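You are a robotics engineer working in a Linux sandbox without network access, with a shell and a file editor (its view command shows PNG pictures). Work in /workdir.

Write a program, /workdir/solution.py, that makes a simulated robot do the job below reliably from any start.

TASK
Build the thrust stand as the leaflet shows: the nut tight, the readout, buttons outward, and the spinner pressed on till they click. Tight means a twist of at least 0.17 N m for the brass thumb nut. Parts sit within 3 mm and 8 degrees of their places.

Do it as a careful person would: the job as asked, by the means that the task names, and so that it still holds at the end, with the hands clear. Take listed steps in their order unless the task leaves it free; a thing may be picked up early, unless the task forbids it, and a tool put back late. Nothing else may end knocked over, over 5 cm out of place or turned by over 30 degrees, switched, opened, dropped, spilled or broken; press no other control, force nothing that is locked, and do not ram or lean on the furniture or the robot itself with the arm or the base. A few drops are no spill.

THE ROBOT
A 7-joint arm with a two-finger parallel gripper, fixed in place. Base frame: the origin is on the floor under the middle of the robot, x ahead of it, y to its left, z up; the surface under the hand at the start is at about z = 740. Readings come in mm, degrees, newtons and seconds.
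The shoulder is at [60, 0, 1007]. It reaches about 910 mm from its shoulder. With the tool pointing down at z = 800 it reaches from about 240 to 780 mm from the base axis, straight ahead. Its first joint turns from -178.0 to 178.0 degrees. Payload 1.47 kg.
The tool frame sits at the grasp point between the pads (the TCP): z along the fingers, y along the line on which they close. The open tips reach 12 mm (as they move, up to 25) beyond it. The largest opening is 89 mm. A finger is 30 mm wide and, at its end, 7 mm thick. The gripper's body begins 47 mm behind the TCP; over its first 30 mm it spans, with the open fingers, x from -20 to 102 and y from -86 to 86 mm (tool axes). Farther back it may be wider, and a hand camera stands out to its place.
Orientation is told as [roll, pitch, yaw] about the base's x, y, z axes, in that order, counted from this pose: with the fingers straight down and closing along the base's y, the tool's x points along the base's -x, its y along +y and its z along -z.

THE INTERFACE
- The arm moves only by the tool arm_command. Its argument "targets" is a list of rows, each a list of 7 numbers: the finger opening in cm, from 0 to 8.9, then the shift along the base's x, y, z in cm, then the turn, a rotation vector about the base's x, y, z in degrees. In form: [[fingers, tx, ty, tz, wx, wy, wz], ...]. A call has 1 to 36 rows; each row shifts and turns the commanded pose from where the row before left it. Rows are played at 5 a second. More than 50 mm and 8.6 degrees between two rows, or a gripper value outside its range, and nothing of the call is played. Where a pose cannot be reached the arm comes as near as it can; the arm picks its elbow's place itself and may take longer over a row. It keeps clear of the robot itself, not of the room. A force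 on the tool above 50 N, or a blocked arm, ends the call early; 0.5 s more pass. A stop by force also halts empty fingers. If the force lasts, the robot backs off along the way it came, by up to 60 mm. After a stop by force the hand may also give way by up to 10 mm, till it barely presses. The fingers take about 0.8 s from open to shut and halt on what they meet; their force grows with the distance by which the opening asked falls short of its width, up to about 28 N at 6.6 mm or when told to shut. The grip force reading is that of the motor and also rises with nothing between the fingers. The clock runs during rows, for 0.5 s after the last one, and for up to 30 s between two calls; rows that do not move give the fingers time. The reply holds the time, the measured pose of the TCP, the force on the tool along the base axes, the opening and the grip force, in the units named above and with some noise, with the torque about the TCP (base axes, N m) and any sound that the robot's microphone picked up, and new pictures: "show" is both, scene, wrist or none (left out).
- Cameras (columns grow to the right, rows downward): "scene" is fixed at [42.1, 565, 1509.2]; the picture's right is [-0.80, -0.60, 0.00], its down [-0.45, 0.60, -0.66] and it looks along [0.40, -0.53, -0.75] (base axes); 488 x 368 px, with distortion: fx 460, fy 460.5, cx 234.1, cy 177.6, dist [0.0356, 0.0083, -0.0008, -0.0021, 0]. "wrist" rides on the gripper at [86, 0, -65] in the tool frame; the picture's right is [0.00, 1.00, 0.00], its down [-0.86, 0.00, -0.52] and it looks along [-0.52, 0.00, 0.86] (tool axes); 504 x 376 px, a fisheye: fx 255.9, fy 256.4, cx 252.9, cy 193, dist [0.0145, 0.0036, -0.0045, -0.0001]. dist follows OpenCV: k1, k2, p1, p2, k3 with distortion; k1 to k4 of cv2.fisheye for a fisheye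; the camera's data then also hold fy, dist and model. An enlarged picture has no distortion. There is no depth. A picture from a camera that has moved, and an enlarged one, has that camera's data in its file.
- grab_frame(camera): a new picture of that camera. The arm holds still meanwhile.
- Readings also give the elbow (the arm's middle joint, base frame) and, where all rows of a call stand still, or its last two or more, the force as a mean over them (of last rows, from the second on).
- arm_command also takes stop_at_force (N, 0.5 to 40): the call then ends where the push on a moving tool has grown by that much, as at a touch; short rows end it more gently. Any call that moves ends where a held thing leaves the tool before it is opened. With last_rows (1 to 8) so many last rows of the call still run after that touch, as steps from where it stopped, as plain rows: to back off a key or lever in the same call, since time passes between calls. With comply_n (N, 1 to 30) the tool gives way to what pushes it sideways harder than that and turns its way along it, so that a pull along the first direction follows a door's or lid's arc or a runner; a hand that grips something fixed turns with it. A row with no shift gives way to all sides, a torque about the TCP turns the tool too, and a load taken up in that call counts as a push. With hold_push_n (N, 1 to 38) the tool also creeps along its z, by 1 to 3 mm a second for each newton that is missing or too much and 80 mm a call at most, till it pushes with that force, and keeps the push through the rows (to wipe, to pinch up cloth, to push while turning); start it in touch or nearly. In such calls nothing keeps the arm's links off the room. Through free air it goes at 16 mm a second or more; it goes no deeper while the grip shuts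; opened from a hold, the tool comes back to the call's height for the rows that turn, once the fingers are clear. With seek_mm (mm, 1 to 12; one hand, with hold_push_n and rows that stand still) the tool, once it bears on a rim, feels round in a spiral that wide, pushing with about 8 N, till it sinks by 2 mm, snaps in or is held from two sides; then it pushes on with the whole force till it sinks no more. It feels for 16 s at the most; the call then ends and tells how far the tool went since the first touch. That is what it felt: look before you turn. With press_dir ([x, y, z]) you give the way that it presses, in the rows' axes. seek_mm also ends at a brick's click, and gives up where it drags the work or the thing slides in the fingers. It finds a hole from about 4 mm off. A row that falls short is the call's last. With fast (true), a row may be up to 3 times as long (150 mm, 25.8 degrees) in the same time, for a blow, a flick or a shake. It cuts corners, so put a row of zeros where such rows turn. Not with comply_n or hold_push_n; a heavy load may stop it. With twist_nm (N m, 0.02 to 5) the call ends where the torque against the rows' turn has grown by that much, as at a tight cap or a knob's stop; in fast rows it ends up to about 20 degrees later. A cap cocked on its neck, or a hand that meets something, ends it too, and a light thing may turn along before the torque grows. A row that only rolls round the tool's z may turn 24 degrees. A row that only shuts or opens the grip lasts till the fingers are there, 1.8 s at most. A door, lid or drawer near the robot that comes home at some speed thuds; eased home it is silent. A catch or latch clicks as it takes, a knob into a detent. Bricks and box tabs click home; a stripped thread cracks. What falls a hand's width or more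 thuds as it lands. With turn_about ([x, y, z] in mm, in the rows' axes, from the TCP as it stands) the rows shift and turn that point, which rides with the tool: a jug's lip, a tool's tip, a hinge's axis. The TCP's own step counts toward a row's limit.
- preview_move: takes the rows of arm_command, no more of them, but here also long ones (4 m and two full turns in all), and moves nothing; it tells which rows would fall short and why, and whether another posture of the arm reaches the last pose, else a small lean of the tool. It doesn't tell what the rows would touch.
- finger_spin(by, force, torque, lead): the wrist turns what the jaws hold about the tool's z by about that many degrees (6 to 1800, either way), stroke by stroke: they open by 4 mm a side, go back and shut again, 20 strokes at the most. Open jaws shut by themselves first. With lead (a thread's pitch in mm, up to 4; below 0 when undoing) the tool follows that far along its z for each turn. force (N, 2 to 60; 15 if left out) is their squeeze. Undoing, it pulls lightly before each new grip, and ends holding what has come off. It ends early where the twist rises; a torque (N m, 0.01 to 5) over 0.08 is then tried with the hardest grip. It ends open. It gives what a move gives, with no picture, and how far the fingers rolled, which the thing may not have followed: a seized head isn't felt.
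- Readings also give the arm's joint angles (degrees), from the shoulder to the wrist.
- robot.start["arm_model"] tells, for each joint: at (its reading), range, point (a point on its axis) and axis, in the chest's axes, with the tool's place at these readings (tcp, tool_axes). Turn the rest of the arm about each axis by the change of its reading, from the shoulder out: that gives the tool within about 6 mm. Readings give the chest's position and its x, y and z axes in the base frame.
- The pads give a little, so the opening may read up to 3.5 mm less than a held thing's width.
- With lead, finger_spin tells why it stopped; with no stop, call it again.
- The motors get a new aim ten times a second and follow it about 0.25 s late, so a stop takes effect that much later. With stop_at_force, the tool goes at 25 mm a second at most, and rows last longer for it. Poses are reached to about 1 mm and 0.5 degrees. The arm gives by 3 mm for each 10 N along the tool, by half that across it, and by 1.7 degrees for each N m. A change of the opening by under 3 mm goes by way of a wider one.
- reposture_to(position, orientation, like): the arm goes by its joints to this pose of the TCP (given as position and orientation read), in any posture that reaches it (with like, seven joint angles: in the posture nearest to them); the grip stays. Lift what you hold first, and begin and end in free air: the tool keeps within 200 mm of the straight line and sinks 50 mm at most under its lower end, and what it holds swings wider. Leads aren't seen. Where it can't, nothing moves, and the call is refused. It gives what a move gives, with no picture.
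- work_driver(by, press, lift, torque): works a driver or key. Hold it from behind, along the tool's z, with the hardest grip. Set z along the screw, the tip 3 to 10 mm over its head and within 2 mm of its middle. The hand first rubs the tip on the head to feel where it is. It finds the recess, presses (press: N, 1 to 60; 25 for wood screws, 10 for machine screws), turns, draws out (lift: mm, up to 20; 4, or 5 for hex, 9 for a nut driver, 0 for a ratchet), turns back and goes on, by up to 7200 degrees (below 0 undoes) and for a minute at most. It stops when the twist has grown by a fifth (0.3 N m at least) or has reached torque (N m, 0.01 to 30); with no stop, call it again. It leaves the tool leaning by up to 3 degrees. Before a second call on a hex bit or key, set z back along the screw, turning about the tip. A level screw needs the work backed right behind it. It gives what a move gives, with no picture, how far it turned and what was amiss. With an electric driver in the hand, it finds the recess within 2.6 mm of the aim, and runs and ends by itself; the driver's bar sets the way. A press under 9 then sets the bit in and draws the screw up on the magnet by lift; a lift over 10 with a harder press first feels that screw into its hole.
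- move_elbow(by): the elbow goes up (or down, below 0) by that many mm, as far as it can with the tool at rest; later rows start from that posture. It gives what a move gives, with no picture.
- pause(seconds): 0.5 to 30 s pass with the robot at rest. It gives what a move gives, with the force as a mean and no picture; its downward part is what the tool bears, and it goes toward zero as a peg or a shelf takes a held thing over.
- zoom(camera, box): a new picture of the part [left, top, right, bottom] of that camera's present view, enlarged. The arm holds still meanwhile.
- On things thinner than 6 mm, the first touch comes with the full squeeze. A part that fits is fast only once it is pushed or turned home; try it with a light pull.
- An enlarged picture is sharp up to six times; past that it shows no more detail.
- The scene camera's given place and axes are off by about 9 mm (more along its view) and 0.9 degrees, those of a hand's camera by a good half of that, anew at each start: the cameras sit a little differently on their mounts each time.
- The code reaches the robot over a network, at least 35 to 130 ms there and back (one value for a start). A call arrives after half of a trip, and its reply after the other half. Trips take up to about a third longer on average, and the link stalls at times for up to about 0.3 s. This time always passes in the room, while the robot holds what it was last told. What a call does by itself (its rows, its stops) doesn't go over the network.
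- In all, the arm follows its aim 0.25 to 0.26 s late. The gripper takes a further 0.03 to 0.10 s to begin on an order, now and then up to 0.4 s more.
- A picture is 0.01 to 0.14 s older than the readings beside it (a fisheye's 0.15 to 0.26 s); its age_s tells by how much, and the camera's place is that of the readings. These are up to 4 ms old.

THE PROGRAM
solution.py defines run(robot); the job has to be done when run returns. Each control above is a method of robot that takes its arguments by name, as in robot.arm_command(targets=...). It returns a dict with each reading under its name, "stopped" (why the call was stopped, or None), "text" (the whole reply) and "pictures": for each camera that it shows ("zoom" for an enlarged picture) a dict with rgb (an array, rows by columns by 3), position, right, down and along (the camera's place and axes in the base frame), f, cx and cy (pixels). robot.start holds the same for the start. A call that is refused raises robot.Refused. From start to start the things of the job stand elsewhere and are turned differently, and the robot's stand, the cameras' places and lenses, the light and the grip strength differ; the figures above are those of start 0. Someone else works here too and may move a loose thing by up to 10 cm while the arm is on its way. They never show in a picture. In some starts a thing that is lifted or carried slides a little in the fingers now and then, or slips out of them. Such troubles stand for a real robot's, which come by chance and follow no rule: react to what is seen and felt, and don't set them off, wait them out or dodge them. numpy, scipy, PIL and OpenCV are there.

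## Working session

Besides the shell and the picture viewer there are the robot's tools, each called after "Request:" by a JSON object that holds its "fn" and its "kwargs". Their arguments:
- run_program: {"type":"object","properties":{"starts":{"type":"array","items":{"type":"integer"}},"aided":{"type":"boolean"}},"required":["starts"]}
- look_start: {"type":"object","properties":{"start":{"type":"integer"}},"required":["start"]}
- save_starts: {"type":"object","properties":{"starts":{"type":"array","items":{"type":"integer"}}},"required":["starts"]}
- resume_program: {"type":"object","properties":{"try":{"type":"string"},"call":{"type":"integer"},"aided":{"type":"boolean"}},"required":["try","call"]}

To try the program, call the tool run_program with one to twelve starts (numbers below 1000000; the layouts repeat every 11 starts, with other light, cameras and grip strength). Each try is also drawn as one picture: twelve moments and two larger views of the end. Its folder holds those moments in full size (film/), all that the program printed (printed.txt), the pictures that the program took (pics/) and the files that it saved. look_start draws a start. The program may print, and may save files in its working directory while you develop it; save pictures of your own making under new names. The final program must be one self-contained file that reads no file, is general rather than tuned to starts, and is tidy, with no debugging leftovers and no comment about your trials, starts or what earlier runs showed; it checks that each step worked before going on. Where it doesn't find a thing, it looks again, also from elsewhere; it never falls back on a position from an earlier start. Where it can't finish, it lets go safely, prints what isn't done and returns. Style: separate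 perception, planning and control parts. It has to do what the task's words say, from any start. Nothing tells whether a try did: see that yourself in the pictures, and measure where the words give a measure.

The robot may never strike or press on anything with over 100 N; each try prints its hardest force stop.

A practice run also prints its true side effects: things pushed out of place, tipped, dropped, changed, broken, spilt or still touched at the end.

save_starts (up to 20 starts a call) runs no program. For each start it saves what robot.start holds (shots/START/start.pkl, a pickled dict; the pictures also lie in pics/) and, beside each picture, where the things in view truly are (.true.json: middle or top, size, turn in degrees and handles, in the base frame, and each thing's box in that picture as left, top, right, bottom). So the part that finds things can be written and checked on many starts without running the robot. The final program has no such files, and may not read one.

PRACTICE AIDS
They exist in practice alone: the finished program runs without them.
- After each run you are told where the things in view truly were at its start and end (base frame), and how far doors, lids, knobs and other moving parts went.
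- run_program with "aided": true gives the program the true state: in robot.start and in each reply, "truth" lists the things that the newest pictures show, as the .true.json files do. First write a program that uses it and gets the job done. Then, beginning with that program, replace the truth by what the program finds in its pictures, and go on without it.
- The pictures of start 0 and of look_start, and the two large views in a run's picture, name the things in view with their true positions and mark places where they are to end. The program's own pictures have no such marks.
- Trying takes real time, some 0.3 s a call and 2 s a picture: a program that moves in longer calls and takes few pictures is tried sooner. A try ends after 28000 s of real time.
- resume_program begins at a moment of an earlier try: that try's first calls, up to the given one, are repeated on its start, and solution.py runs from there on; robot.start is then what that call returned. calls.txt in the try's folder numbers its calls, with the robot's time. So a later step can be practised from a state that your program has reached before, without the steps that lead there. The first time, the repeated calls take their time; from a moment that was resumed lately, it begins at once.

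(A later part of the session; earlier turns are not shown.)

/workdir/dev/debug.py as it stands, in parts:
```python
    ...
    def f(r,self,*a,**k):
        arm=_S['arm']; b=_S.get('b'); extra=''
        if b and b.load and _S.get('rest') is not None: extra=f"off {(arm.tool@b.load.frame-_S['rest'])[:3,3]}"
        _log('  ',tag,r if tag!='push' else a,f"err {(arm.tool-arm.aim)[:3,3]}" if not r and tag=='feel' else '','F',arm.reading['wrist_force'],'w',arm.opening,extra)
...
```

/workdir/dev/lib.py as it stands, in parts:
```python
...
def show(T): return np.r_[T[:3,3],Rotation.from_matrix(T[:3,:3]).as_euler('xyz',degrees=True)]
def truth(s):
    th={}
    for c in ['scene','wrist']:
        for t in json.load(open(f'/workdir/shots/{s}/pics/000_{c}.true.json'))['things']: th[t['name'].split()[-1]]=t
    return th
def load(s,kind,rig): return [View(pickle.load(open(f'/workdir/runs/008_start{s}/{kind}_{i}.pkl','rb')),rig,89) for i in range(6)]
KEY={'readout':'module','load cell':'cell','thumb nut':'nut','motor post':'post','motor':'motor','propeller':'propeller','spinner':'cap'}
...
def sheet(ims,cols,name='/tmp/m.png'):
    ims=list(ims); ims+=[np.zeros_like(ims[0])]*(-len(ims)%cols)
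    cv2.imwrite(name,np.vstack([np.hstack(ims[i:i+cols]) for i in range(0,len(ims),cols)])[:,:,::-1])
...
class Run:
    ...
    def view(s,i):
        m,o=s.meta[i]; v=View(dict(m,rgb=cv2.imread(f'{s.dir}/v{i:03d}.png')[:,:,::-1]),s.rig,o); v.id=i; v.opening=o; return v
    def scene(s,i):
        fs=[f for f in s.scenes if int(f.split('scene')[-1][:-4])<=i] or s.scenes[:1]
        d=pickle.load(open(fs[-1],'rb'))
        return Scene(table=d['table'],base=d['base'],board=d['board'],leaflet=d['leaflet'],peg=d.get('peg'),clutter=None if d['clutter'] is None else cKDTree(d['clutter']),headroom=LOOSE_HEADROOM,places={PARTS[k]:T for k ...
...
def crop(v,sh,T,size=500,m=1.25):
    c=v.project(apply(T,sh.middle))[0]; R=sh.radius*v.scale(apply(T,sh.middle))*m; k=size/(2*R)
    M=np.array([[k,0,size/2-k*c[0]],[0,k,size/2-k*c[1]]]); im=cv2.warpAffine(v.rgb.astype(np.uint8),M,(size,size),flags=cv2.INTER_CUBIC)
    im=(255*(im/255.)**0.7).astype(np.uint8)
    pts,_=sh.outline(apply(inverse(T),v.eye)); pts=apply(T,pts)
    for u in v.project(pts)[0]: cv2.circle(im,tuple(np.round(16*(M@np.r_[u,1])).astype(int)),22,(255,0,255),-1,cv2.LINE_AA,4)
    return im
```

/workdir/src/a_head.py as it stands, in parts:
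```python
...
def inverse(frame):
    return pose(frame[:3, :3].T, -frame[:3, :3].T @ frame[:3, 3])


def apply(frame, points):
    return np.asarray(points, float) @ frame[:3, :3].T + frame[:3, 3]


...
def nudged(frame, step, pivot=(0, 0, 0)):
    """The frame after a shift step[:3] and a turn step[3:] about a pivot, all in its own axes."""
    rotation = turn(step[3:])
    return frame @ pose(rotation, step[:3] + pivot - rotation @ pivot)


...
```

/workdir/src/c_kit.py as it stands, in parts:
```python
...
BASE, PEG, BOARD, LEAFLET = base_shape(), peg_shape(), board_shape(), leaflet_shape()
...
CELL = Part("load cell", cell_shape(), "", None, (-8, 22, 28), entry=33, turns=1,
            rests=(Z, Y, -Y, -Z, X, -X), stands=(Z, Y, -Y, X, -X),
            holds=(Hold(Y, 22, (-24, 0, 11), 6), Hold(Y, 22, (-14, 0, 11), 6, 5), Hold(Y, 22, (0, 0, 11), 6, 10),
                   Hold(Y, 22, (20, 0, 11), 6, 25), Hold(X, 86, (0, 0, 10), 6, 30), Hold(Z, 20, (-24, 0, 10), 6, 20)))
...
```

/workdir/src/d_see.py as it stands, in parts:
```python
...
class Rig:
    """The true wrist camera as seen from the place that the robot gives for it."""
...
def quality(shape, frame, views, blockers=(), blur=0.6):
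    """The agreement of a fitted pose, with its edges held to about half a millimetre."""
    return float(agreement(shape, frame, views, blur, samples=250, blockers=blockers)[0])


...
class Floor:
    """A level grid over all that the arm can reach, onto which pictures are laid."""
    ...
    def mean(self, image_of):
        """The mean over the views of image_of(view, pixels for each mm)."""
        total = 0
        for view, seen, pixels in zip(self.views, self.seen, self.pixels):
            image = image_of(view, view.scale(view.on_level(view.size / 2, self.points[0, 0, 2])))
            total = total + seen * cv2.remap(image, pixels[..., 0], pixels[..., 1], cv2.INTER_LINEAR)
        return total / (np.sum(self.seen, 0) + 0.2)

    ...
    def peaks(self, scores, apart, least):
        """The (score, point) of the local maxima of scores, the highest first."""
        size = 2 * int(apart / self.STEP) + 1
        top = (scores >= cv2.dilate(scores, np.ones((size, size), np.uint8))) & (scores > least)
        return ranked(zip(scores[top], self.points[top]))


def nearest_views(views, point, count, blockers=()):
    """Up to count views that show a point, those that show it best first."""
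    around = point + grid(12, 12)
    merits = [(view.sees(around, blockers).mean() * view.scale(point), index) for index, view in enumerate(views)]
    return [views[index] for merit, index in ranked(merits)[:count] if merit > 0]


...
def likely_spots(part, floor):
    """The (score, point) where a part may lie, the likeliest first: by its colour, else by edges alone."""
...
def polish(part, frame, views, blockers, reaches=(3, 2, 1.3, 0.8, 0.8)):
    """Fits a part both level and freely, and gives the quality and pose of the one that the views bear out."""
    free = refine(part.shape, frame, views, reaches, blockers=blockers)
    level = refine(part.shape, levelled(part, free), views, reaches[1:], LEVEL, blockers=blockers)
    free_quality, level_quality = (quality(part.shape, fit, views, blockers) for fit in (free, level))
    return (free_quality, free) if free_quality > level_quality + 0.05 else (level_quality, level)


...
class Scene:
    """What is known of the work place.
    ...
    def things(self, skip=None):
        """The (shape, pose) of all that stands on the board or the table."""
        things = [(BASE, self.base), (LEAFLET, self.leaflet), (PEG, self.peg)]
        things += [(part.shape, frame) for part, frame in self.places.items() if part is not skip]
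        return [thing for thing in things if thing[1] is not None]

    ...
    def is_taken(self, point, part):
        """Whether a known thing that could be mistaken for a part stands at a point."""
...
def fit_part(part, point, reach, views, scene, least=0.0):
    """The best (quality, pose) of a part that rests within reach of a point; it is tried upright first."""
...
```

Request:
{"fn": "run_program", "kwargs": {"starts": [0,4,8,2], "aided": true}}

```text
start 0: the program ran to its end; ended at 294 s after 191 calls; force stops 0; side effects: none; picture: runs/018_start0/film.png
truly, at the start (base frame, mm): thrust stand base middle [450.0, 139.0, 778.0], turned -89.0 degrees; load cell middle [329.0, 239.0, 761.0], turned -110.0 degrees; motor post middle [348.0, 49.0, 783.0], turned 127.0 degrees; test motor middle [356.0, 126.0, 776.0], turned -88.0 degrees; green test propeller middle [542.0, -40.0, 757.0], turned -74.0 degrees; brass thumb nut middle [347.0, 376.0, 755.0], turned -140.0 degrees; spinner cap middle [480.0, -99.0, 760.0], turned 123.0 degrees; readout module middle [568.0, 170.0, 758.0], turned -97.0 degrees; grey work board middle [480.0, 139.0, 749.0], turned -89.0 degrees; thrust stand leaflet middle [763.0, 102.0, 873.0], turned -93.0 degrees
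truly, at the end (base frame, mm): thrust stand base middle [450.0, 139.0, 778.0], turned -89.0 degrees; load cell middle [329.0, 239.0, 761.0], turned -110.0 degrees; motor post middle [348.0, 49.0, 783.0], turned 127.0 degrees; test motor middle [358.0, 126.0, 776.0], turned -88.0 degrees; green test propeller middle [357.0, 126.0, 791.0], turned -89.0 degrees; brass thumb nut middle [347.0, 376.0, 755.0], turned -140.0 degrees; spinner cap middle [358.0, 126.0, 809.0], turned 6.0 degrees; readout module middle [568.0, 170.0, 758.0], turned -97.0 degrees; grey work board middle [480.0, 139.0, 749.0], turned -89.0 degrees; thrust stand leaflet middle [763.0, 102.0, 873.0], turned -93.0 degrees

start 4: the program ran to its end; ended at 264 s after 174 calls; force stops 0; side effects: none; picture: runs/018_start4/film.png
truly, at the start (base frame, mm): thrust stand base middle [483.0, 261.0, 778.0], turned -91.0 degrees; load cell middle [580.0, 489.0, 763.0], turned -70.0 degrees; motor post middle [467.0, 444.0, 783.0], turned 2.0 degrees; test motor middle [387.0, 421.0, 776.0], turned 35.0 degrees; green test propeller middle [568.0, 79.0, 757.0], turned -76.0 degrees; brass thumb nut middle [650.0, 401.0, 755.0], turned -27.0 degrees; spinner cap middle [474.0, 371.0, 760.0], turned 4.0 degrees; readout module middle [448.0, 537.0, 756.0], turned 58.0 degrees; grey work board middle [513.0, 260.0, 749.0], turned -91.0 degrees
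truly, at the end (base frame, mm): thrust stand base middle [483.0, 261.0, 778.0], turned -91.0 degrees; load cell middle [580.0, 489.0, 763.0], turned -70.0 degrees; motor post middle [467.0, 445.0, 783.0], turned 2.0 degrees; test motor middle [387.0, 421.0, 776.0], turned 35.0 degrees; green test propeller middle [387.0, 421.0, 791.0], turned -92.0 degrees; brass thumb nut middle [650.0, 401.0, 755.0], turned -27.0 degrees; spinner cap middle [387.0, 421.0, 810.0], turned -29.0 degrees; readout module middle [448.0, 537.0, 756.0], turned 58.0 degrees; grey work board middle [513.0, 260.0, 749.0], turned -91.0 degrees; thrust stand leaflet middle [812.0, 337.0, 873.0], turned -88.0 degrees

start 8: the program ran to its end; ended at 284 s after 183 calls; force stops 0; side effects: none; picture: runs/018_start8/film.png
truly, at the start (base frame, mm): thrust stand base middle [440.0, 135.0, 778.0], turned -90.0 degrees; load cell middle [349.0, 332.0, 763.0], turned 77.0 degrees; motor post middle [634.0, 205.0, 775.0], turned -171.0 degrees; test motor middle [332.0, 204.0, 776.0], turned -54.0 degrees; green test propeller middle [530.0, -45.0, 757.0], turned -75.0 degrees; brass thumb nut middle [565.0, 367.0, 755.0], turned -17.0 degrees; spinner cap middle [446.0, -18.0, 760.0], turned 103.0 degrees; readout module middle [372.0, 429.0, 750.0], turned -137.0 degrees; folded orange t-shirt middle [453.0, -315.0, 771.0], turned -89.0 degrees; folded orange t-shirt middle [462.0, -322.0, 750.0], turned -91.0 degrees; grey work board middle [470.0, 135.0, 749.0], turned -90.0 degrees
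truly, at the end (base frame, mm): thrust stand base middle [440.0, 135.0, 778.0], turned -90.0 degrees; load cell middle [349.0, 332.0, 763.0], turned 77.0 degrees; motor post middle [634.0, 205.0, 775.0], turned -171.0 degrees; test motor middle [333.0, 204.0, 776.0], turned -54.0 degrees; green test propeller middle [333.0, 204.0, 791.0], turned -90.0 degrees; brass thumb nut middle [565.0, 367.0, 755.0], turned -17.0 degrees; spinner cap middle [333.0, 204.0, 809.0], turned 4.0 degrees; readout module middle [372.0, 429.0, 750.0], turned -137.0 degrees; grey work board middle [470.0, 135.0, 749.0], turned -90.0 degrees

start 2: the program crashed; ended at 459 s after 305 calls; force stops 0; side effects: none; picture: runs/018_start2/film.png
truly, at the start (base frame, mm): thrust stand base middle [556.0, 230.0, 778.0], turned -87.0 degrees; load cell middle [567.0, 465.0, 763.0], turned 85.0 degrees; motor post middle [399.0, 169.0, 751.0], turned -163.0 degrees; test motor middle [493.0, 6.0, 776.0], turned -159.0 degrees; green test propeller middle [656.0, 56.0, 757.0], turned -72.0 degrees; brass thumb nut middle [558.0, 375.0, 755.0], turned -153.0 degrees; spinner cap middle [622.0, -72.0, 752.0], turned 172.0 degrees; readout module middle [493.0, 438.0, 758.0], turned -27.0 degrees; folded orange t-shirt middle [553.0, -215.0, 771.0], turned -89.0 degrees; grey work board middle [586.0, 232.0, 749.0], turned -87.0 degrees
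truly, at the end (base frame, mm): thrust stand base middle [556.0, 230.0, 778.0], turned -87.0 degrees; load cell middle [567.0, 465.0, 763.0], turned 85.0 degrees; motor post middle [399.0, 169.0, 751.0], turned -163.0 degrees; test motor middle [493.0, 6.0, 776.0], turned -158.0 degrees; green test propeller middle [519.0, 405.0, 766.0], turned -140.0 degrees; brass thumb nut middle [558.0, 375.0, 755.0], turned -153.0 degrees; spinner cap middle [622.0, -72.0, 752.0], turned 172.0 degrees; readout module middle [494.0, 438.0, 758.0], turned -27.0 degrees; grey work board middle [586.0, 232.0, 749.0], turned -87.0 degrees; thrust stand leaflet middle [892.0, 254.0, 873.0], turned -93.0 degrees
Traceback (most recent call last):
  File "solution.py", line 2226, in run
    b.eyes.locate(part)
    ~~~~~~~~~~~~~^^^^^^
  File "solution.py", line 1828, in locate
    raise LookupError(f"the {part.name} is not to be found")
LookupError: the propeller is not to be found
```

```bash
cd /workdir; for s in 0 4 8; do echo == $s; sed -n '/VARIANT/,$p' runs/018_start$s/log.txt | cut -c1-200 | sed -n '/move spinner/,$p'; done; echo == 2;  sed -n '/VARIANT/,$p' runs/018_start2/log.txt | cut -c1-200
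```

```text
== 0
[ 301   194 #125] move spinner FIT 20 38.0 tilt 0 0 at [ 0.  0. 27.]
[ 312   202 #129]  confirm True [481.  -98.5 747.9  -0.   -0.   -1.4] [0.57 0.73 0.76]
[ 316   205 #130]    feel False err [0.52 0.16 0.99] F [-0.2, -0.4, -0.5] w 37.9 
[ 318   207 #131]    shut 19.5 28.1 [0.9, 0.1, -0.4] [ -34.   14.   20.  137.   -9.   31. -155.]
[ 338   217 #137]  held  137 0.48 0.33 shift [-0.04  0.55 -0.63] turn [ 0.14 -1.07  0.01]
[ 341   219 #138]    start off [-1.12 -0.21 12.49] [ -2. -18.  26. 157.  12.  39. -16.]
[ 347   222 #139]    feel True  F [-0.2, 0.1, 0.8] w 19.5 off [ 0.51 -0.25 -0.21]
[ 366   236 #149] inspect spinner [ 357.6  125.9  797.4    0.    -0.  -120.2] [0.63 0.71] [145, 149] [0.61 1.38 0.   0.  ]
[ 368   236 #149] placed [('motor', [356.0, 126.0, 776.0]), ('propeller', [356.0, 126.0, 791.0]), ('cap', [356.0, 126.0, 810.0])]
[ 376   244 #153]    feel False err [-0.12 -0.39 -1.06] F [0.2, 0.0, -0.2] w 0.1 
[ 377   245 #154] step 0 0.7407308492129232 [-0.4, -0.1, 1.2] None
[ 379   246 #155] step 1 0.04073084921287773 [0.7, 0.0, 1.0] None
[ 382   248 #156] step 2 0.04073084921287773 [0.3, -0.6, 1.9] None
[ 384   249 #157] step 3 -0.05926915078703132 [0.7, 0.2, 2.4] None
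[ 387   250 #158] step 4 -0.2592691507870768 [-1.1, 0.5, 4.5] None
[ 391   251 #159] step 5 -0.45926915078712227 [-1.1, 1.5, 6.0] None
[ 394   252 #160] step 6 -0.7592691507870768 [-0.1, -0.4, 8.2] None
[ 396   254 #161] step 7 -0.9592691507871223 [0.3, -0.1, 7.7] None
[ 399   255 #162]    note  snap [8.8, -17.4, 14.6, 156.5, 6.9, 40.2, -72.8] 0.1 [357.5, 125.3, 845.2]
[ 399   255 #162] step 8 -1.4592691507871223 [-2.3, 0.1, 11.5] snap
[ 418   268 #171] inspect spinner [ 357.6  126.2  796.1    0.     0.  -120.5] [0.7  0.64] [167, 171] [0.64 0.09 0.   0.  ]
[ 419   268 #171] pressed [('motor', [356.0, 126.0, 776.0]), ('propeller', [357.0, 126.0, 791.0]), ('cap', [356.0, 126.0, 809.0])]
[ 429   278 #175]    feel False err [-0.53  0.02  0.3 ] F [-0.1, 0.5, 0.0] w 33.6 
[ 431   279 #176]    shut 20.0 27.8 [0.4, 0.6, -0.2] [ 10. -14.  14. 158.   6.  36. -71.]
[ 433   279 #176] gripped [('motor', [356.0, 126.0, 776.0]), ('propeller', [356.0, 126.0, 791.0]), ('cap', [356.0, 126.0, 809.0])]
[ 437   281 #177] [-0.7, 0.4, -0.2]
[ 438   281 #177] lifted [('motor', [357.0, 127.0, 779.0]), ('propeller', [356.0, 127.0, 794.0]), ('cap', [357.0, 127.0, 812.0])]
[ 441   283 #178] [-0.5, -0.8, -1.1]
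[ 442   283 #178] lifted [('motor', [357.0, 127.0, 781.0]), ('propeller', [356.0, 127.0, 796.0]), ('cap', [357.0, 127.0, 814.0])]
[ 445   285 #179] [-0.2, 0.6, -1.1]
[ 447   285 #179] lifted [('motor', [357.0, 126.0, 785.0]), ('propeller', [356.0, 126.0, 800.0]), ('cap', [356.0, 126.0, 817.0])]
[ 450   287 #180] [0.4, -0.9, -1.5]
[ 452   287 #180] lifted [('motor', [357.0, 127.0, 787.0]), ('propeller', [356.0, 127.0, 803.0]), ('cap', [357.0, 127.0, 820.0])]
[ 457   290 #181]    feel True  F [0.2, 0.4, -0.1] w 20.0 
[ 463   294 #183] end [('motor', [358.0, 126.0, 776.0]), ('propeller', [357.0, 126.0, 791.0]), ('cap', [358.0, 126.0, 809.0])]
== 4
[ 277   179 #117] move spinner FIT 20 38.0 tilt 0 0 at [ 0.  0. 27.]
[ 285   186 #121]  confirm True [473.6 370.4 747.8  -0.   -0.   -0.6] [0.59 0.52 0.55]
[ 289   190 #122]    feel False err [ 0.46  0.63 -0.65] F [0.6, 0.6, 0.5] w 37.8 
[ 291   191 #123]    shut 19.8 27.9 [-0.3, 0.0, 0.6] [ 42.  31.  -0. 108.   0.  41. -48.]
[ 303   198 #128]  held  128 0.44 0.41 shift [-0.04  0.36 -0.58] turn [ 0.26 -0.78  0.  ]
[ 307   200 #129]    start off [-0.28  0.08 11.41] [ 56.  21.  -4. 112.   2.  46.  -8.]
[ 313   202 #130]    feel True  F [-0.4, -0.6, 0.7] w 19.8 off [ 0.22  0.18 -0.69]
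[ 332   216 #140] inspect spinner [387.2 419.8 797.   -0.   -0.  -31.7] [0.57 0.73] [136, 140] [0.55 0.97 0.   0.  ]
[ 333   216 #140] placed [('motor', [387.0, 421.0, 776.0]), ('propeller', [387.0, 421.0, 791.0]), ('cap', [387.0, 421.0, 810.0])]
[ 341   224 #144]    feel False err [ 0.27 -0.53  0.03] F [-0.1, -0.7, 0.6] w 0.0 
[ 344   226 #145]    feel True  F [-0.4, -0.7, 1.7] w 0.0 
[ 361   238 #154] inspect spinner [387.  419.9 797.3   0.    0.  -32.3] [0.65 0.74] [150, 154] [0.47 1.31 0.   0.  ]
[ 363   238 #154] pressed [('motor', [387.0, 421.0, 776.0]), ('propeller', [387.0, 421.0, 791.0]), ('cap', [387.0, 421.0, 810.0])]
[ 371   248 #158]    feel False err [ 0.89 -0.62 -0.14] F [-0.6, 0.6, 0.2] w 34.1 
[ 374   250 #159]    shut 19.7 28.3 [-0.1, 0.2, 0.3] [ 49.  22.   3. 112.  -2.  46. -35.]
[ 375   250 #159] gripped [('motor', [387.0, 421.0, 776.0]), ('propeller', [388.0, 421.0, 791.0]), ('cap', [388.0, 421.0, 810.0])]
[ 380   251 #160] [1.0, 0.0, 0.1]
[ 381   251 #160] lifted [('motor', [387.0, 421.0, 776.0]), ('propeller', [388.0, 421.0, 791.0]), ('cap', [388.0, 421.0, 813.0])]
[ 385   253 #161] [-0.5, 0.8, 0.3]
[ 386   253 #161] lifted [('motor', [387.0, 421.0, 776.0]), ('propeller', [387.0, 421.0, 791.0]), ('cap', [388.0, 421.0, 816.0])]
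[ 389   255 #162] [0.3, -0.2, 0.0]
[ 390   255 #162] lifted [('motor', [387.0, 421.0, 776.0]), ('propeller', [387.0, 421.0, 791.0]), ('cap', [388.0, 421.0, 819.0])]
[ 393   257 #163] [-0.2, -0.9, 0.6]
[ 395   257 #163] lifted [('motor', [387.0, 421.0, 776.0]), ('propeller', [387.0, 421.0, 791.0]), ('cap', [388.0, 422.0, 822.0])]
[ 402   260 #164]    feel True  F [-0.8, -0.2, -0.3] w 19.7 
[ 407   264 #166] end [('motor', [387.0, 421.0, 776.0]), ('propeller', [387.0, 421.0, 791.0]), ('cap', [387.0, 421.0, 810.0])]
== 8
[ 291   192 #125] move spinner FIT 20 38.0 tilt 0 0 at [ 0.  0. 27.]
[ 300   198 #129]  confirm True [445.3 -18.7 747.7  -0.   -0.    1.1] [0.51 0.76 0.72]
[ 304   202 #130]    feel False err [ 0.98  0.43 -0.36] F [0.2, 0.1, 0.9] w 37.9 
[ 306   203 #131]    shut 20.2 20.8 [0.0, -0.4, -0.3] [  14.    7.  -16.  146.    4.   27. -157.]
[ 323   212 #136]  held  136 0.46 0.37 shift [-0.04  0.34 -0.64] turn [ 0.19 -1.34  0.01]
[ 327   214 #137]    start off [ 0.51  0.41 11.3 ] [ 22. -12.  16. 154.   5.  38. -27.]
[ 331   216 #138]    feel True  F [-0.2, -0.3, 0.3] w 19.7 off [ 0.88  0.27 -0.9 ]
[ 349   230 #148] inspect spinner [331.1 202.9 797.2   0.    0.  -90.1] [0.56 0.64] [144, 148] [0.45 1.29 0.   0.  ]
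[ 351   230 #148] placed [('motor', [332.0, 204.0, 776.0]), ('propeller', [332.0, 204.0, 791.0]), ('cap', [332.0, 204.0, 810.0])]
[ 361   240 #152]    feel False err [-0.78  0.67  0.69] F [0.3, 0.4, -0.2] w 0.2 
[ 369   244 #153]    note  snap [28.4, -13.9, 9.0, 154.2, 3.2, 38.0, -55.0] 0.2 [332.9, 205.4, 844.9]
[ 372   245 #154]    push (33, 14)  F [0.0, 1.0, 2.2] w 0.2 
[ 391   258 #163] inspect spinner [331.6 203.3 795.9   0.   -0.  -90.7] [0.66 0.63] [159, 163] [0.49 0.02 0.   0.  ]
[ 393   258 #163] pressed [('motor', [332.0, 204.0, 776.0]), ('propeller', [333.0, 204.0, 791.0]), ('cap', [332.0, 204.0, 809.0])]
[ 401   267 #167]    feel False err [ 0.61 -1.   -1.37] F [0.4, -0.4, 0.3] w 33.9 
[ 403   269 #168]    shut 20.0 21.2 [0.3, -0.1, 0.3] [ 27. -10.  10. 154.   3.  35. -56.]
[ 405   269 #168] gripped [('motor', [333.0, 204.0, 776.0]), ('propeller', [333.0, 204.0, 791.0]), ('cap', [333.0, 204.0, 809.0])]
[ 408   271 #169] [1.2, 0.2, -1.2]
[ 409   271 #169] lifted [('motor', [333.0, 205.0, 780.0]), ('propeller', [334.0, 205.0, 795.0]), ('cap', [334.0, 205.0, 813.0])]
[ 412   272 #170] [-0.1, -0.8, 0.0]
[ 414   272 #170] lifted [('motor', [333.0, 204.0, 782.0]), ('propeller', [333.0, 204.0, 798.0]), ('cap', [333.0, 204.0, 815.0])]
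[ 417   274 #171] [-0.3, 0.3, -0.9]
[ 418   274 #171] lifted [('motor', [333.0, 204.0, 785.0]), ('propeller', [333.0, 204.0, 800.0]), ('cap', [333.0, 204.0, 818.0])]
[ 421   276 #172] [-0.2, 0.7, -0.7]
[ 423   276 #172] lifted [('motor', [333.0, 204.0, 789.0]), ('propeller', [333.0, 204.0, 804.0]), ('cap', [333.0, 204.0, 822.0])]
[ 429   280 #173]    feel True  F [0.2, 0.2, 0.7] w 20.0 
[ 434   284 #175] end [('motor', [333.0, 204.0, 776.0]), ('propeller', [333.0, 204.0, 791.0]), ('cap', [333.0, 204.0, 809.0])]
== 2
[ 204   128 #80] VARIANT 3
[ 218   138 #87] inspect propeller [657.1  57.  751.9  -0.    0.  108.2] [0.62 0.62] [84, 87] 
[ 218   138 #87] move propeller FIT 14.8 32.8 tilt 0 0 at [ 0.  0. 27.]
[ 227   144 #91]  confirm True [656.7  56.  750.9  -0.   -0.  108.3] [0.51 0.66 0.72]
[ 230   148 #92]    feel False err [0.72 0.56 0.56] F [-0.4, 0.9, 0.3] w 33.2 
[ 233   149 #93]    shut 15.6 28.5 [-2.3, -0.5, 1.4] [   2.   38.    4.   96.   -4.   46. -101.]
[ 246   156 #98]  held  98 0.55 0.45 shift [-0.02 -0.33 -0.64] turn [ 0.42 -0.22  0.63]
[ 249   158 #99]    start off [-0.21  2.18 23.07] [ -2.   4.   3. 135.  -0.  40. -93.]
[ 252   160 #100]    feel True  F [0.9, 0.7, 0.4] w 15.3 off [ 0.89  0.88 17.27]
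[ 261   164 #102]    push (9.0, 11)  F [1.6, -0.8, 1.5] w 15.3 off [-0.05  1.04 17.67]
[ 267   166 #104]  held  104 0.56 0.53 shift [-0.02 -0.03 -0.11] turn [ 0.33 -0.25  0.02]
[ 269   168 #105]    start off [-0.3   0.68 22.95] [ -2.   4.   3. 135.  -0.  40. -93.]
[ 272   169 #106]    feel True  F [0.2, 0.7, 0.1] w 15.3 off [-0.4  -0.52 17.35]
[ 281   173 #108]    push (9.0, 11)  F [0.4, 0.0, -0.2] w 15.3 off [-1.6  -0.32 10.95]
[ 287   176 #110]  held  110 0.55 0.54 shift [-0.02  0.03 -0.41] turn [ 0.18  0.04 -0.06]
[ 289   177 #111]    start off [-0.22  0.08 22.83] [ -2.   4.   3. 136.  -0.  40. -93.]
[ 292   179 #112]    feel True  F [0.3, 0.0, 0.9] w 15.3 off [-1.52  0.58 17.43]
[ 302   183 #114]    push (9.0, 11)  F [0.9, 0.1, 1.0] w 15.3 off [-1.83  0.77 17.23]
[ 306   185 #116]  held  116 0.57 0.53 shift [-0.02  0.06 -0.52] turn [ 0.13 -0.38  0.04]
[ 309   187 #117]    start off [ 0.51  0.36 23.95] [ -2.   4.   3. 135.  -0.  40. -93.]
[ 312   189 #118]    feel True  F [0.9, 0.9, -0.9] w 15.3 off [ 0.91  0.06 17.05]
[ 322   193 #120]    push (9.0, 11)  F [0.2, 0.3, 2.1] w 15.3 off [-0.15  0.65 16.94]
[ 327   195 #122]  held  122 0.56 0.52 shift [-0.02  0.07 -0.53] turn [ 0.12 -0.43  0.05]
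[ 330   197 #123]    start off [-0.4  -1.94 23.48] [ -2.   4.   3. 136.   0.  39. -94.]
[ 333   198 #124]    feel True  F [1.3, 0.7, -0.1] w 15.3 off [-0.25  1.05 17.78]
[ 342   203 #126]    push (9.0, 11)  F [0.7, 0.2, 2.0] w 15.3 off [-2.75  1.25 17.78]
[ 347   204 #128]  held  128 0.56 0.55 shift [-0.02  0.05 -0.12] turn [ 0.05 -0.01  0.03]
[ 350   206 #129]    start off [ 0.68 -0.03 23.69] [ -2.   4.   3. 136.   0.  40. -94.]
[ 352   208 #130]    feel True  F [-1.0, 0.8, 0.0] w 15.3 off [-0.72  0.47 17.69]
[ 361   212 #132]    push (9.0, 11)  F [1.0, -0.5, 2.5] w 15.3 off [-1.02  0.71 17.78]
[ 366   214 #134]  held  134 0.56 0.55 shift [-0.02  0.03 -0.04] turn [ 0.06 -0.04  0.01]
[ 369   216 #135]    start off [-0.63 -0.73 23.18] [ -2.   4.   3. 136.   0.  40. -93.]
[ 372   218 #136]    feel True  F [-0.3, -0.7, 1.0] w 15.3 off [-1.03 -0.93 17.68]
[ 381   222 #138]    push (9.0, 11)  F [-0.6, 0.6, 0.0] w 15.3 off [-1.88 -1.53 17.48]
[ 384   223 #139] TROUBLE it does not slide on bring run
[ 384   223 #139] PUT_ASIDE
[ 397   230 #143]  held  143 0.52 0.52 shift [-0.02  0.01 -0.16] turn [-0.    0.28  0.05]
[ 402   234 #145]    feel True  F [1.0, 0.1, 0.2] w 15.3 
[ 423   250 #156] inspect propeller FAILED [516.1 409.  748.   -0.    0.   41.2] 0.17 [152, 156]
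[ 423   250 #156] overlook 4
[ 453   270 #173]  sight propeller 0.35 [521.6 407.8 758.9  -0.  -14.8  39.3] 161
[ 470   282 #181] inspect propeller FAILED [521.6 407.8 758.9  -0.  -14.8  39.3] 0.12 [177, 181]
[ 470   282 #181]  sight propeller 0.0 None 161
[ 470   282 #181] overlook 10
[ 546   335 #222]  sight propeller 0.2 [518.3 406.6 752.8   0.    0.   47.7] 186
[ 547   335 #222]  sight propeller 0.2 [518.3 406.6 752.8   0.    0.   47.7] 186
[ 567   352 #230] inspect propeller FAILED [518.3 406.6 752.8   0.    0.   47.7] 0.1 [226, 230]
[ 568   352 #230]  sight propeller 0.0 None 186
[ 568   352 #230] overlook 11
[ 641   402 #273]  sight propeller 0.32 [522.9 409.1 756.6   4.6 -15.7  38.6] 235
[ 670   424 #285] inspect propeller FAILED [522.9 409.1 756.6   4.6 -15.7  38.6] 0.12 [277, 281, 285]
[ 671   424 #285]  sight propeller 0.32 [522.9 409.1 756.6   4.6 -15.7  38.6] 235
[ 687   437 #293] inspect propeller FAILED [522.9 409.1 756.6   4.6 -15.7  38.6] 0.12 [289, 293]
[ 689   437 #293]  sight propeller 0.32 [522.9 409.1 756.6   4.6 -15.7  38.6] 235
[ 718   459 #305] inspect propeller FAILED [522.9 409.1 756.6   4.6 -15.7  38.6] 0.14 [297, 301, 305]
```

```bash
cd /workdir
cat > /tmp/t.py <<'E'
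exec(open('/workdir/dev/lib.py').read())
R=Run('016_start7'); ids=[i for i in sorted(R.meta) if i<=48]; print(ids)
views=[R.view(i) for i in ids]; sc=R.scene(80); del sc.places[CELL]
t0=time.time(); floor=Floor(views,sc.table+20,sc.things()[:2]); print(time.time()-t0)
sp=likely_spots(CELL,floor); print(time.time()-t0)
T=R.scene(266).places[CELL]; m=apply(T,CELL.shape.middle); print(m)
k=0
for s,p in sp[:60]:
    tk=sc.is_taken(p,CELL)
    if not tk: k+=1; print(k,round(float(s),3),p,round(np.linalg.norm((p-m)[:2])))
near=nearest_views(views,m,4,sc.things()); print([v.id for v in near],[round(quality(CELL.shape,T,[v],sc.things()),2) for v in near])
im=floor.mean(lambda v,s:v.rgb[...,0]); 
rgb=np.dstack([floor.mean(lambda v,s:v.rgb[...,c]) for c in range(3)]).clip(0,255).astype(np.uint8)
rgb=cv2.resize(rgb,None,fx=3,fy=3,interpolation=cv2.INTER_CUBIC)
cv2.imwrite('/tmp/f.png',rgb[::-1,::-1,::-1])
sheet([crop(v,CELL.shape,T,400,1.8) for v in near],4)
E
OMP_NUM_THREADS=1 python3 /tmp/t.py
```

```text
[6, 11, 15, 19, 23, 27, 32, 36, 40, 44, 48]
0.7757580280303955
2.085202932357788
[778.33 351.26 750.94]
1 1.298 [490.   430.   759.94] 299
2 1.192 [820.   370.   759.94] 46
3 1.138 [745.   -60.   759.94] 413
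4 1.137 [775.   305.   759.94] 46
5 1.127 [495.   -60.   759.94] 499
6 1.122 [740.   430.   759.94] 88
7 0.965 [540.   100.   759.94] 346
8 0.85 [535.   270.   759.94] 257
9 0.823 [650.   105.   759.94] 278
10 0.814 [505.   700.   759.94] 443
11 0.791 [1020.    405.    759.94] 248
12 0.787 [240.   150.   759.94] 575
13 0.778 [1045.    410.    759.94] 273
14 0.767 [390.   610.   759.94] 467
15 0.762 [475.   635.   759.94] 415
16 0.748 [ 240.   -145.    759.94] 732
17 0.739 [320.   -70.   759.94] 623
18 0.728 [645.   270.   759.94] 156
19 0.718 [ 780.   -415.    759.94] 766
20 0.715 [700.   600.   759.94] 261
21 0.714 [515.   600.   759.94] 362
22 0.704 [210.    60.   759.94] 639
23 0.697 [ 425.   -365.    759.94] 799
24 0.667 [440.   590.   759.94] 414
25 0.664 [ 850.   -425.    759.94] 780
26 0.653 [335.   120.   759.94] 500
27 0.634 [1025.    585.    759.94] 340
28 0.628 [215.   210.   759.94] 581
29 0.624 [ 450.   -405.    759.94] 824
30 0.622 [330.   300.   759.94] 451
31 0.606 [810.   835.   759.94] 485
32 0.602 [295.    50.   759.94] 570
33 0.572 [ 300.   -195.    759.94] 726
34 0.564 [530.   170.   759.94] 307
35 0.537 [540.   665.   759.94] 394
36 0.525 [390.   285.   759.94] 394
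37 0.516 [ 675.   -430.    759.94] 788
38 0.511 [835.   830.   759.94] 482
39 0.505 [ 390.   -155.    759.94] 638
[40, 32, 36, 23] [0.5, 0.31, 0.47, 0.33]
```

View /tmp/m.png

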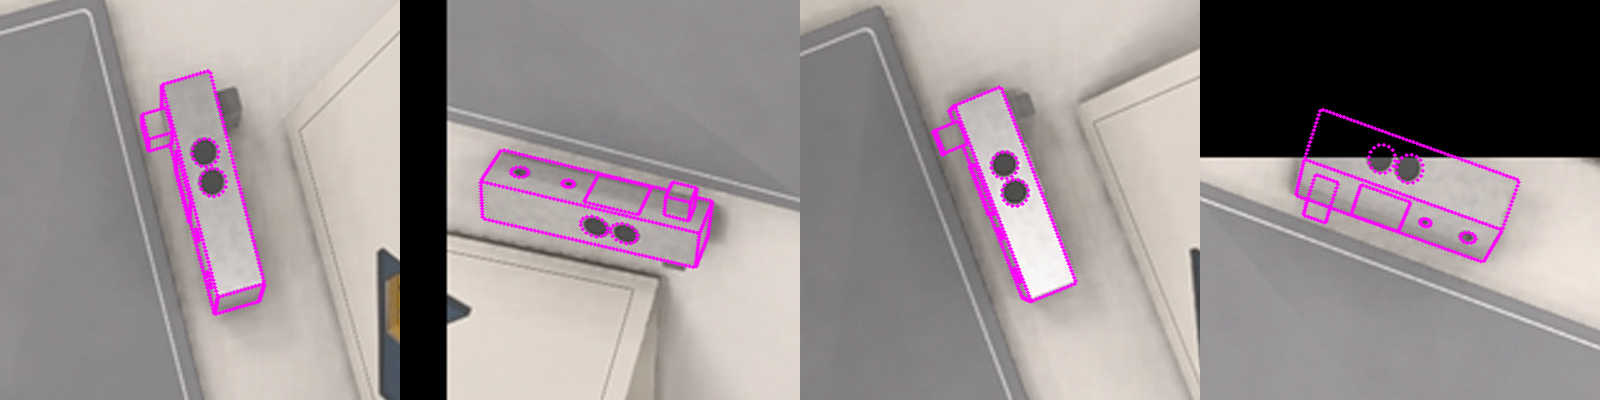

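View /tmp/f.png

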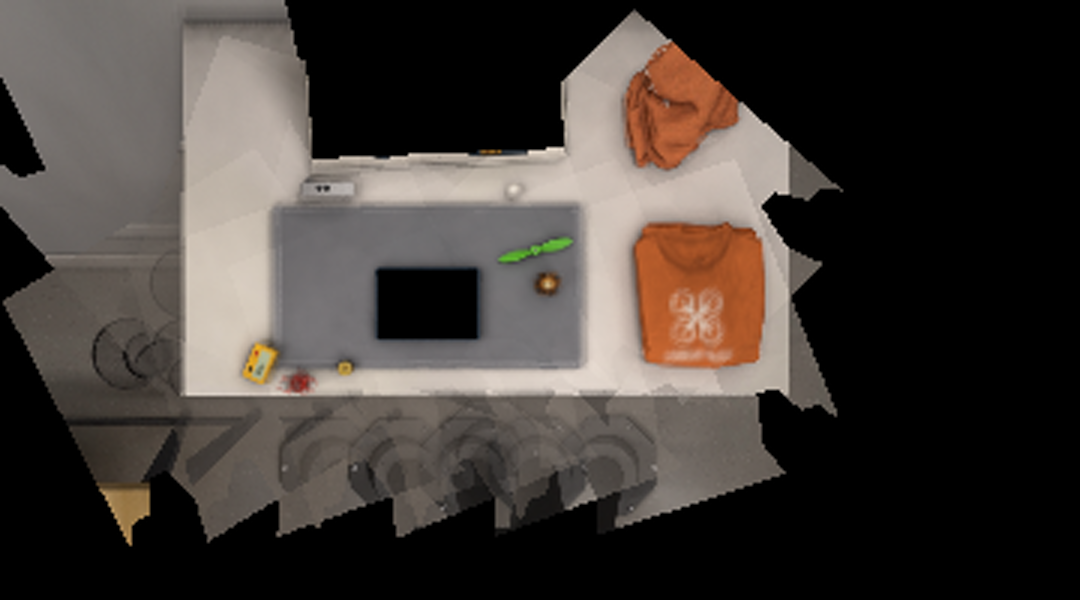

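```bash
cd /workdir; cat > /tmp/t.py <<'E'
exec(open('/workdir/dev/lib.py').read())
R=Run('016_start7'); ims=[]
for n,ids in ((266,(261,265,269)),(291,(286,290,294))):
    sc=R.scene(n); T=sc.places[CELL]; vs=[R.view(i) for i in ids]; bl=sc.things(CELL)
    F=nudged(T,np.array([0,0,0,180.,0,0]),np.array([0,0,10.]))
    F=polish(CELL,F,vs[:2],bl)[1]
    print(show(T),[round(quality(CELL.shape,T,[v],bl),2) for v in vs]); print(show(F),[round(quality(CELL.shape,F,[v],bl),2) for v in vs])
    ims+=[crop(v,CELL.shape,T,400,1.2) for v in vs]
    t0=time.time(); r=fit_part(CELL,apply(T,CELL.shape.middle),14,vs[:2],sc); print(r[0],show(r[1]),time.time()-t0)
sheet(ims,3)
E
OMP_NUM_THREADS=1 python3 /tmp/t.py 2>&1 | grep -v -i "gimbal\|def show"
```

```text
[793.42 351.58 750.94 -90.     0.    91.21] [0.44, 0.68, 0.68]
[773.49 351.33 750.69  90.     0.    91.3 ] [0.57, 0.73, 0.71]
0.7049145992522204 [773.49 351.33 750.69  90.     0.    91.3 ] 4.126866817474365
[592.37 394.88 758.94 -90.    -0.   126.9 ] [0.57, 0.52, 0.6]
[576.18 382.89 758.44  90.    -0.   126.89] [0.59, 0.6, 0.62]
0.6272098171077443 [576.18 382.89 758.44  90.    -0.   126.89] 4.048204660415649
```

View /tmp/m.png

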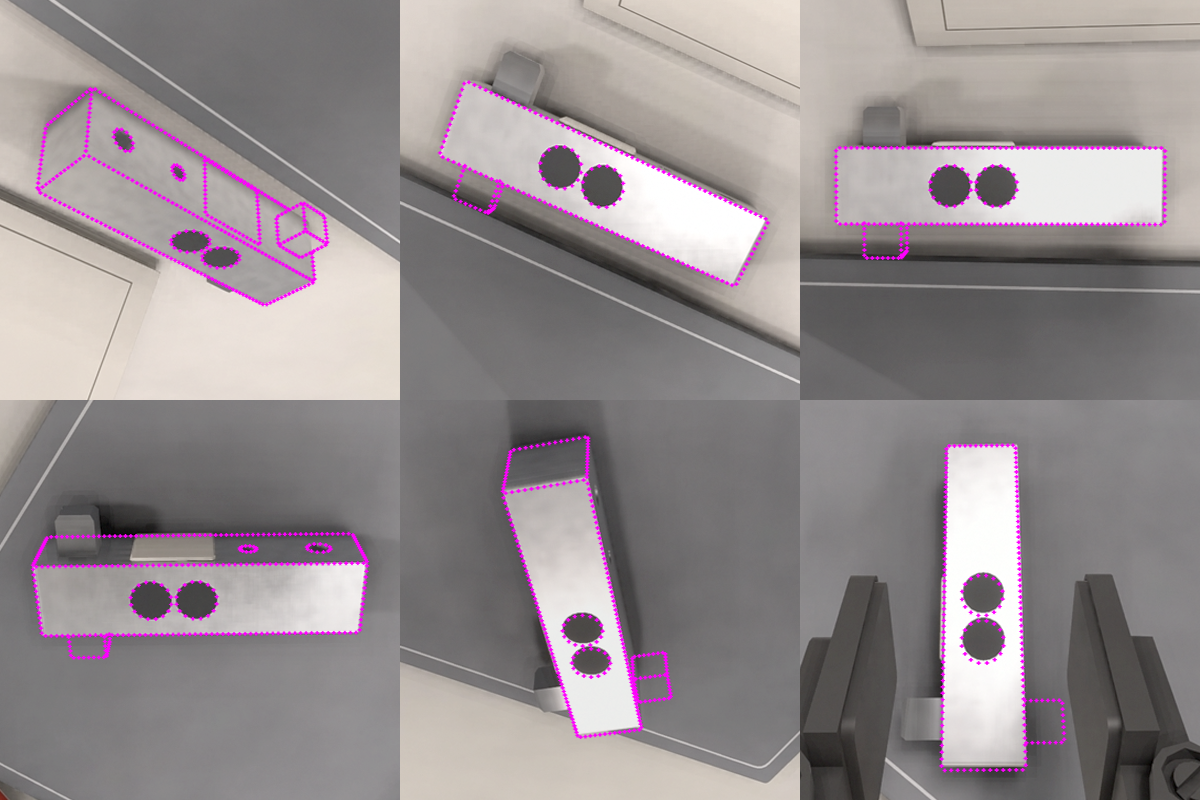

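```bash
cd /workdir; cat dev/t_spots.py; cat > dev/surveys.py <<'E'
exec(open('/workdir/dev/lib.py').read())
import os,re
def surveys(names=None):
    """(label, layout, views, scene) for every recorded survey"""
    cal=pickle.load(open('/workdir/dev/cals.pkl','rb'))
    for d in sorted(glob.glob('/workdir/runs/0*_start*')):
        name=os.path.basename(d); s=int(name.split('start')[1])
        if names and not any(n in name for n in names): continue
        if name.startswith('008') and s in (5,9,10):
            corr,base,board,leaf=cal[s]; yield name,s,load(s,'wide',Rig(corr)),Scene(base=base,board=board,leaflet=leaf)
        elif int(name[:3])>=13 and os.path.exists(d+'/views.pkl') and glob.glob(d+'/scene*.pkl'):
            R=Run(name); ids=sorted(R.meta)[:11]; sc=R.scene(0); sc.places={}; sc.fitted=[]
            yield name,s%11,[R.view(i) for i in ids],sc
E
cat > /tmp/t.py <<'E'
exec(open('/workdir/dev/surveys.py').read())
ims=[]
for name,s,views,sc in surveys():
    th=truth(s); floor=Floor(views,sc.table+22,[t for t in sc.things() if t[0] is LEAFLET])
    t0=time.time()
    grey=floor.mean(lambda v,sc_:cv2.GaussianBlur(v.rgb[...,1],(0,0),1.2*sc_))*(np.sum(floor.seen,0)+.2)/np.maximum(np.sum(floor.seen,0),1)
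    g8=grey.clip(0,255).astype(np.uint8); med=cv2.medianBlur(g8,15).astype(np.float32)
    seen=cv2.erode((np.sum(floor.seen,0)>0).astype(np.uint8),np.ones((3,3)))
    odd=np.sqrt(np.abs(grey-med)/(med+20)).clip(0.15,.6)-0.15
    sco=cv2.GaussianBlur((odd*seen).astype(np.float32),(0,0),3)
    sp=floor.peaks(sco,25,0.01)
    others=[np.array(th[k]['centre']) for k in KEY.values() if k!='cell' and k!='cap']
    def free(p):
        l=apply(inverse(sc.base),p)
        return all(np.linalg.norm((p-o)[:2])>30 for o in others) and not (abs(l[0])<95 and abs(l[1])<70) and not (sc.clutter is not None and sc.clutter.query(p[:2])[0]<20) and np.linalg.norm((p-np.array(th['propeller']['centre']))[:2])>60
    sp=[(a,p) for a,p in sp if free(p)]
    d=[np.linalg.norm((p-th['cell']['centre'])[:2]) for a,p in sp]; k=int(np.argmin(d))
    print(name,'rank',k,'dist',round(d[k]),'score',round(float(sp[k][0]),3),[(round(float(a),3),*p[:2].astype(int).tolist()) for a,p in sp[:4]],round(time.time()-t0,1))
    ims.append(np.dstack([np.vstack([g8[::-1,::-1],(sco*1000).clip(0,255).astype(np.uint8)[::-1,::-1]])]*3))
sheet(ims[:16],4)
E
OMP_NUM_THREADS=1 python3 /tmp/t.py 2>&1 | grep -v -i "gimbal\|def show"
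```

```text
exec(open('/workdir/dev/lib.py').read())
cv2.setNumThreads(1)
cal=pickle.load(open('/workdir/dev/cals.pkl','rb'))
for s in [int(a) for a in sys.argv[1:]] or range(11):
    th=truth(s); corr,base,board,leaf=cal[s]; rig=Rig(corr); wide=load(s,'wide',rig)
    scene=Scene(base,board,leaf); t0=time.time()
    scene.clutter=find_clutter(wide,scene.table,scene.things()); floor=Floor(wide,scene.table+20,scene.things())
    line=f'{s} '
    for part in sorted(STEPS,key=lambda p:(not p.colour,-p.shape.radius)):
        log=[]
        orig=exact_pose
        def spy(*a):
            r=orig(*a); log.append(r); return r
        exact_pose=spy
        q,T=sight_part(part,floor,scene); exact_pose=orig
        if T is None: line+='| NONE'; continue
        scene.places[part]=T; c=np.array(th[KEY[part.name]]['centre'])
        d=np.linalg.norm(apply(T,part.shape.middle)-c)
        wrong=max([0]+[q2 for q2,T2 in log if np.linalg.norm(apply(T2,part.shape.middle)-c)>25])
        line+=f'| {KEY[part.name][:4]} {q:.2f}({wrong:.2f}) {d:.0f} {"" if T[2,2]>.9 else "LY"}'
    print(line,round(time.time()-t0,1),flush=True)
008_start10 rank 5 dist 7 score 0.29 [(0.372, 310, 225), (0.324, 285, 475), (0.311, 280, 405), (0.309, 310, -50)] 0.0
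008_start5 rank 1 dist 9 score 0.382 [(0.398, 350, -65), (0.382, 430, 320), (0.344, 360, 30), (0.267, 345, 530)] 0.0
008_start9 rank 7 dist 14 score 0.228 [(0.323, 410, 250), (0.313, 555, -260), (0.292, 830, -280), (0.285, 530, -360)] 0.0
013_start0 rank 2 dist 15 score 0.304 [(0.358, 175, 580), (0.306, 190, 105), (0.304, 335, 225), (0.288, 100, 40)] 0.1
015_start1 rank 4 dist 4 score 0.325 [(0.403, 200, 190), (0.391, 195, -65), (0.36, 270, 630), (0.326, 400, 20)] 0.1
015_start2 rank 0 dist 10 score 0.358 [(0.358, 565, 455), (0.351, 265, 650), (0.339, 205, 195), (0.271, 160, 670)] 0.1
015_start3 rank 2 dist 2 score 0.353 [(0.369, 200, 190), (0.368, 280, 675), (0.353, 540, 395), (0.29, 210, -115)] 0.1
015_start4 rank 1 dist 1 score 0.348 [(0.366, 220, 690), (0.348, 580, 490), (0.336, 190, 120), (0.333, 185, -50)] 0.1
016_start1 rank 4 dist 4 score 0.321 [(0.403, 200, 185), (0.392, 195, -65), (0.361, 270, 630), (0.323, 400, 20)] 0.1
016_start2 rank 1 dist 10 score 0.348 [(0.383, 265, 55), (0.348, 565, 455), (0.347, 275, 680), (0.248, 230, 210)] 0.1
016_start6 rank 0 dist 10 score 0.373 [(0.373, 540, 380), (0.3, 505, 320), (0.266, 505, 435), (0.234, 495, 635)] 0.1
016_start7 rank 5 dist 8 score 0.238 [(0.34, 345, 615), (0.332, 455, 360), (0.261, 240, 50), (0.246, 310, 275)] 0.1
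018_start0 rank 1 dist 11 score 0.301 [(0.359, 175, 580), (0.301, 335, 230), (0.3, 190, 110), (0.29, 100, 40)] 0.1
018_start2 rank 1 dist 5 score 0.357 [(0.385, 265, 50), (0.357, 565, 460), (0.342, 275, 680), (0.249, 235, 210)] 0.1
018_start4 rank 2 dist 5 score 0.349 [(0.365, 220, 690), (0.36, 100, 40), (0.349, 585, 490), (0.345, 185, -50)] 0.1
018_start8 rank 0 dist 10 score 0.358 [(0.358, 355, 340), (0.35, 205, 560), (0.338, 100, 585), (0.331, 160, 585)] 0.1
```

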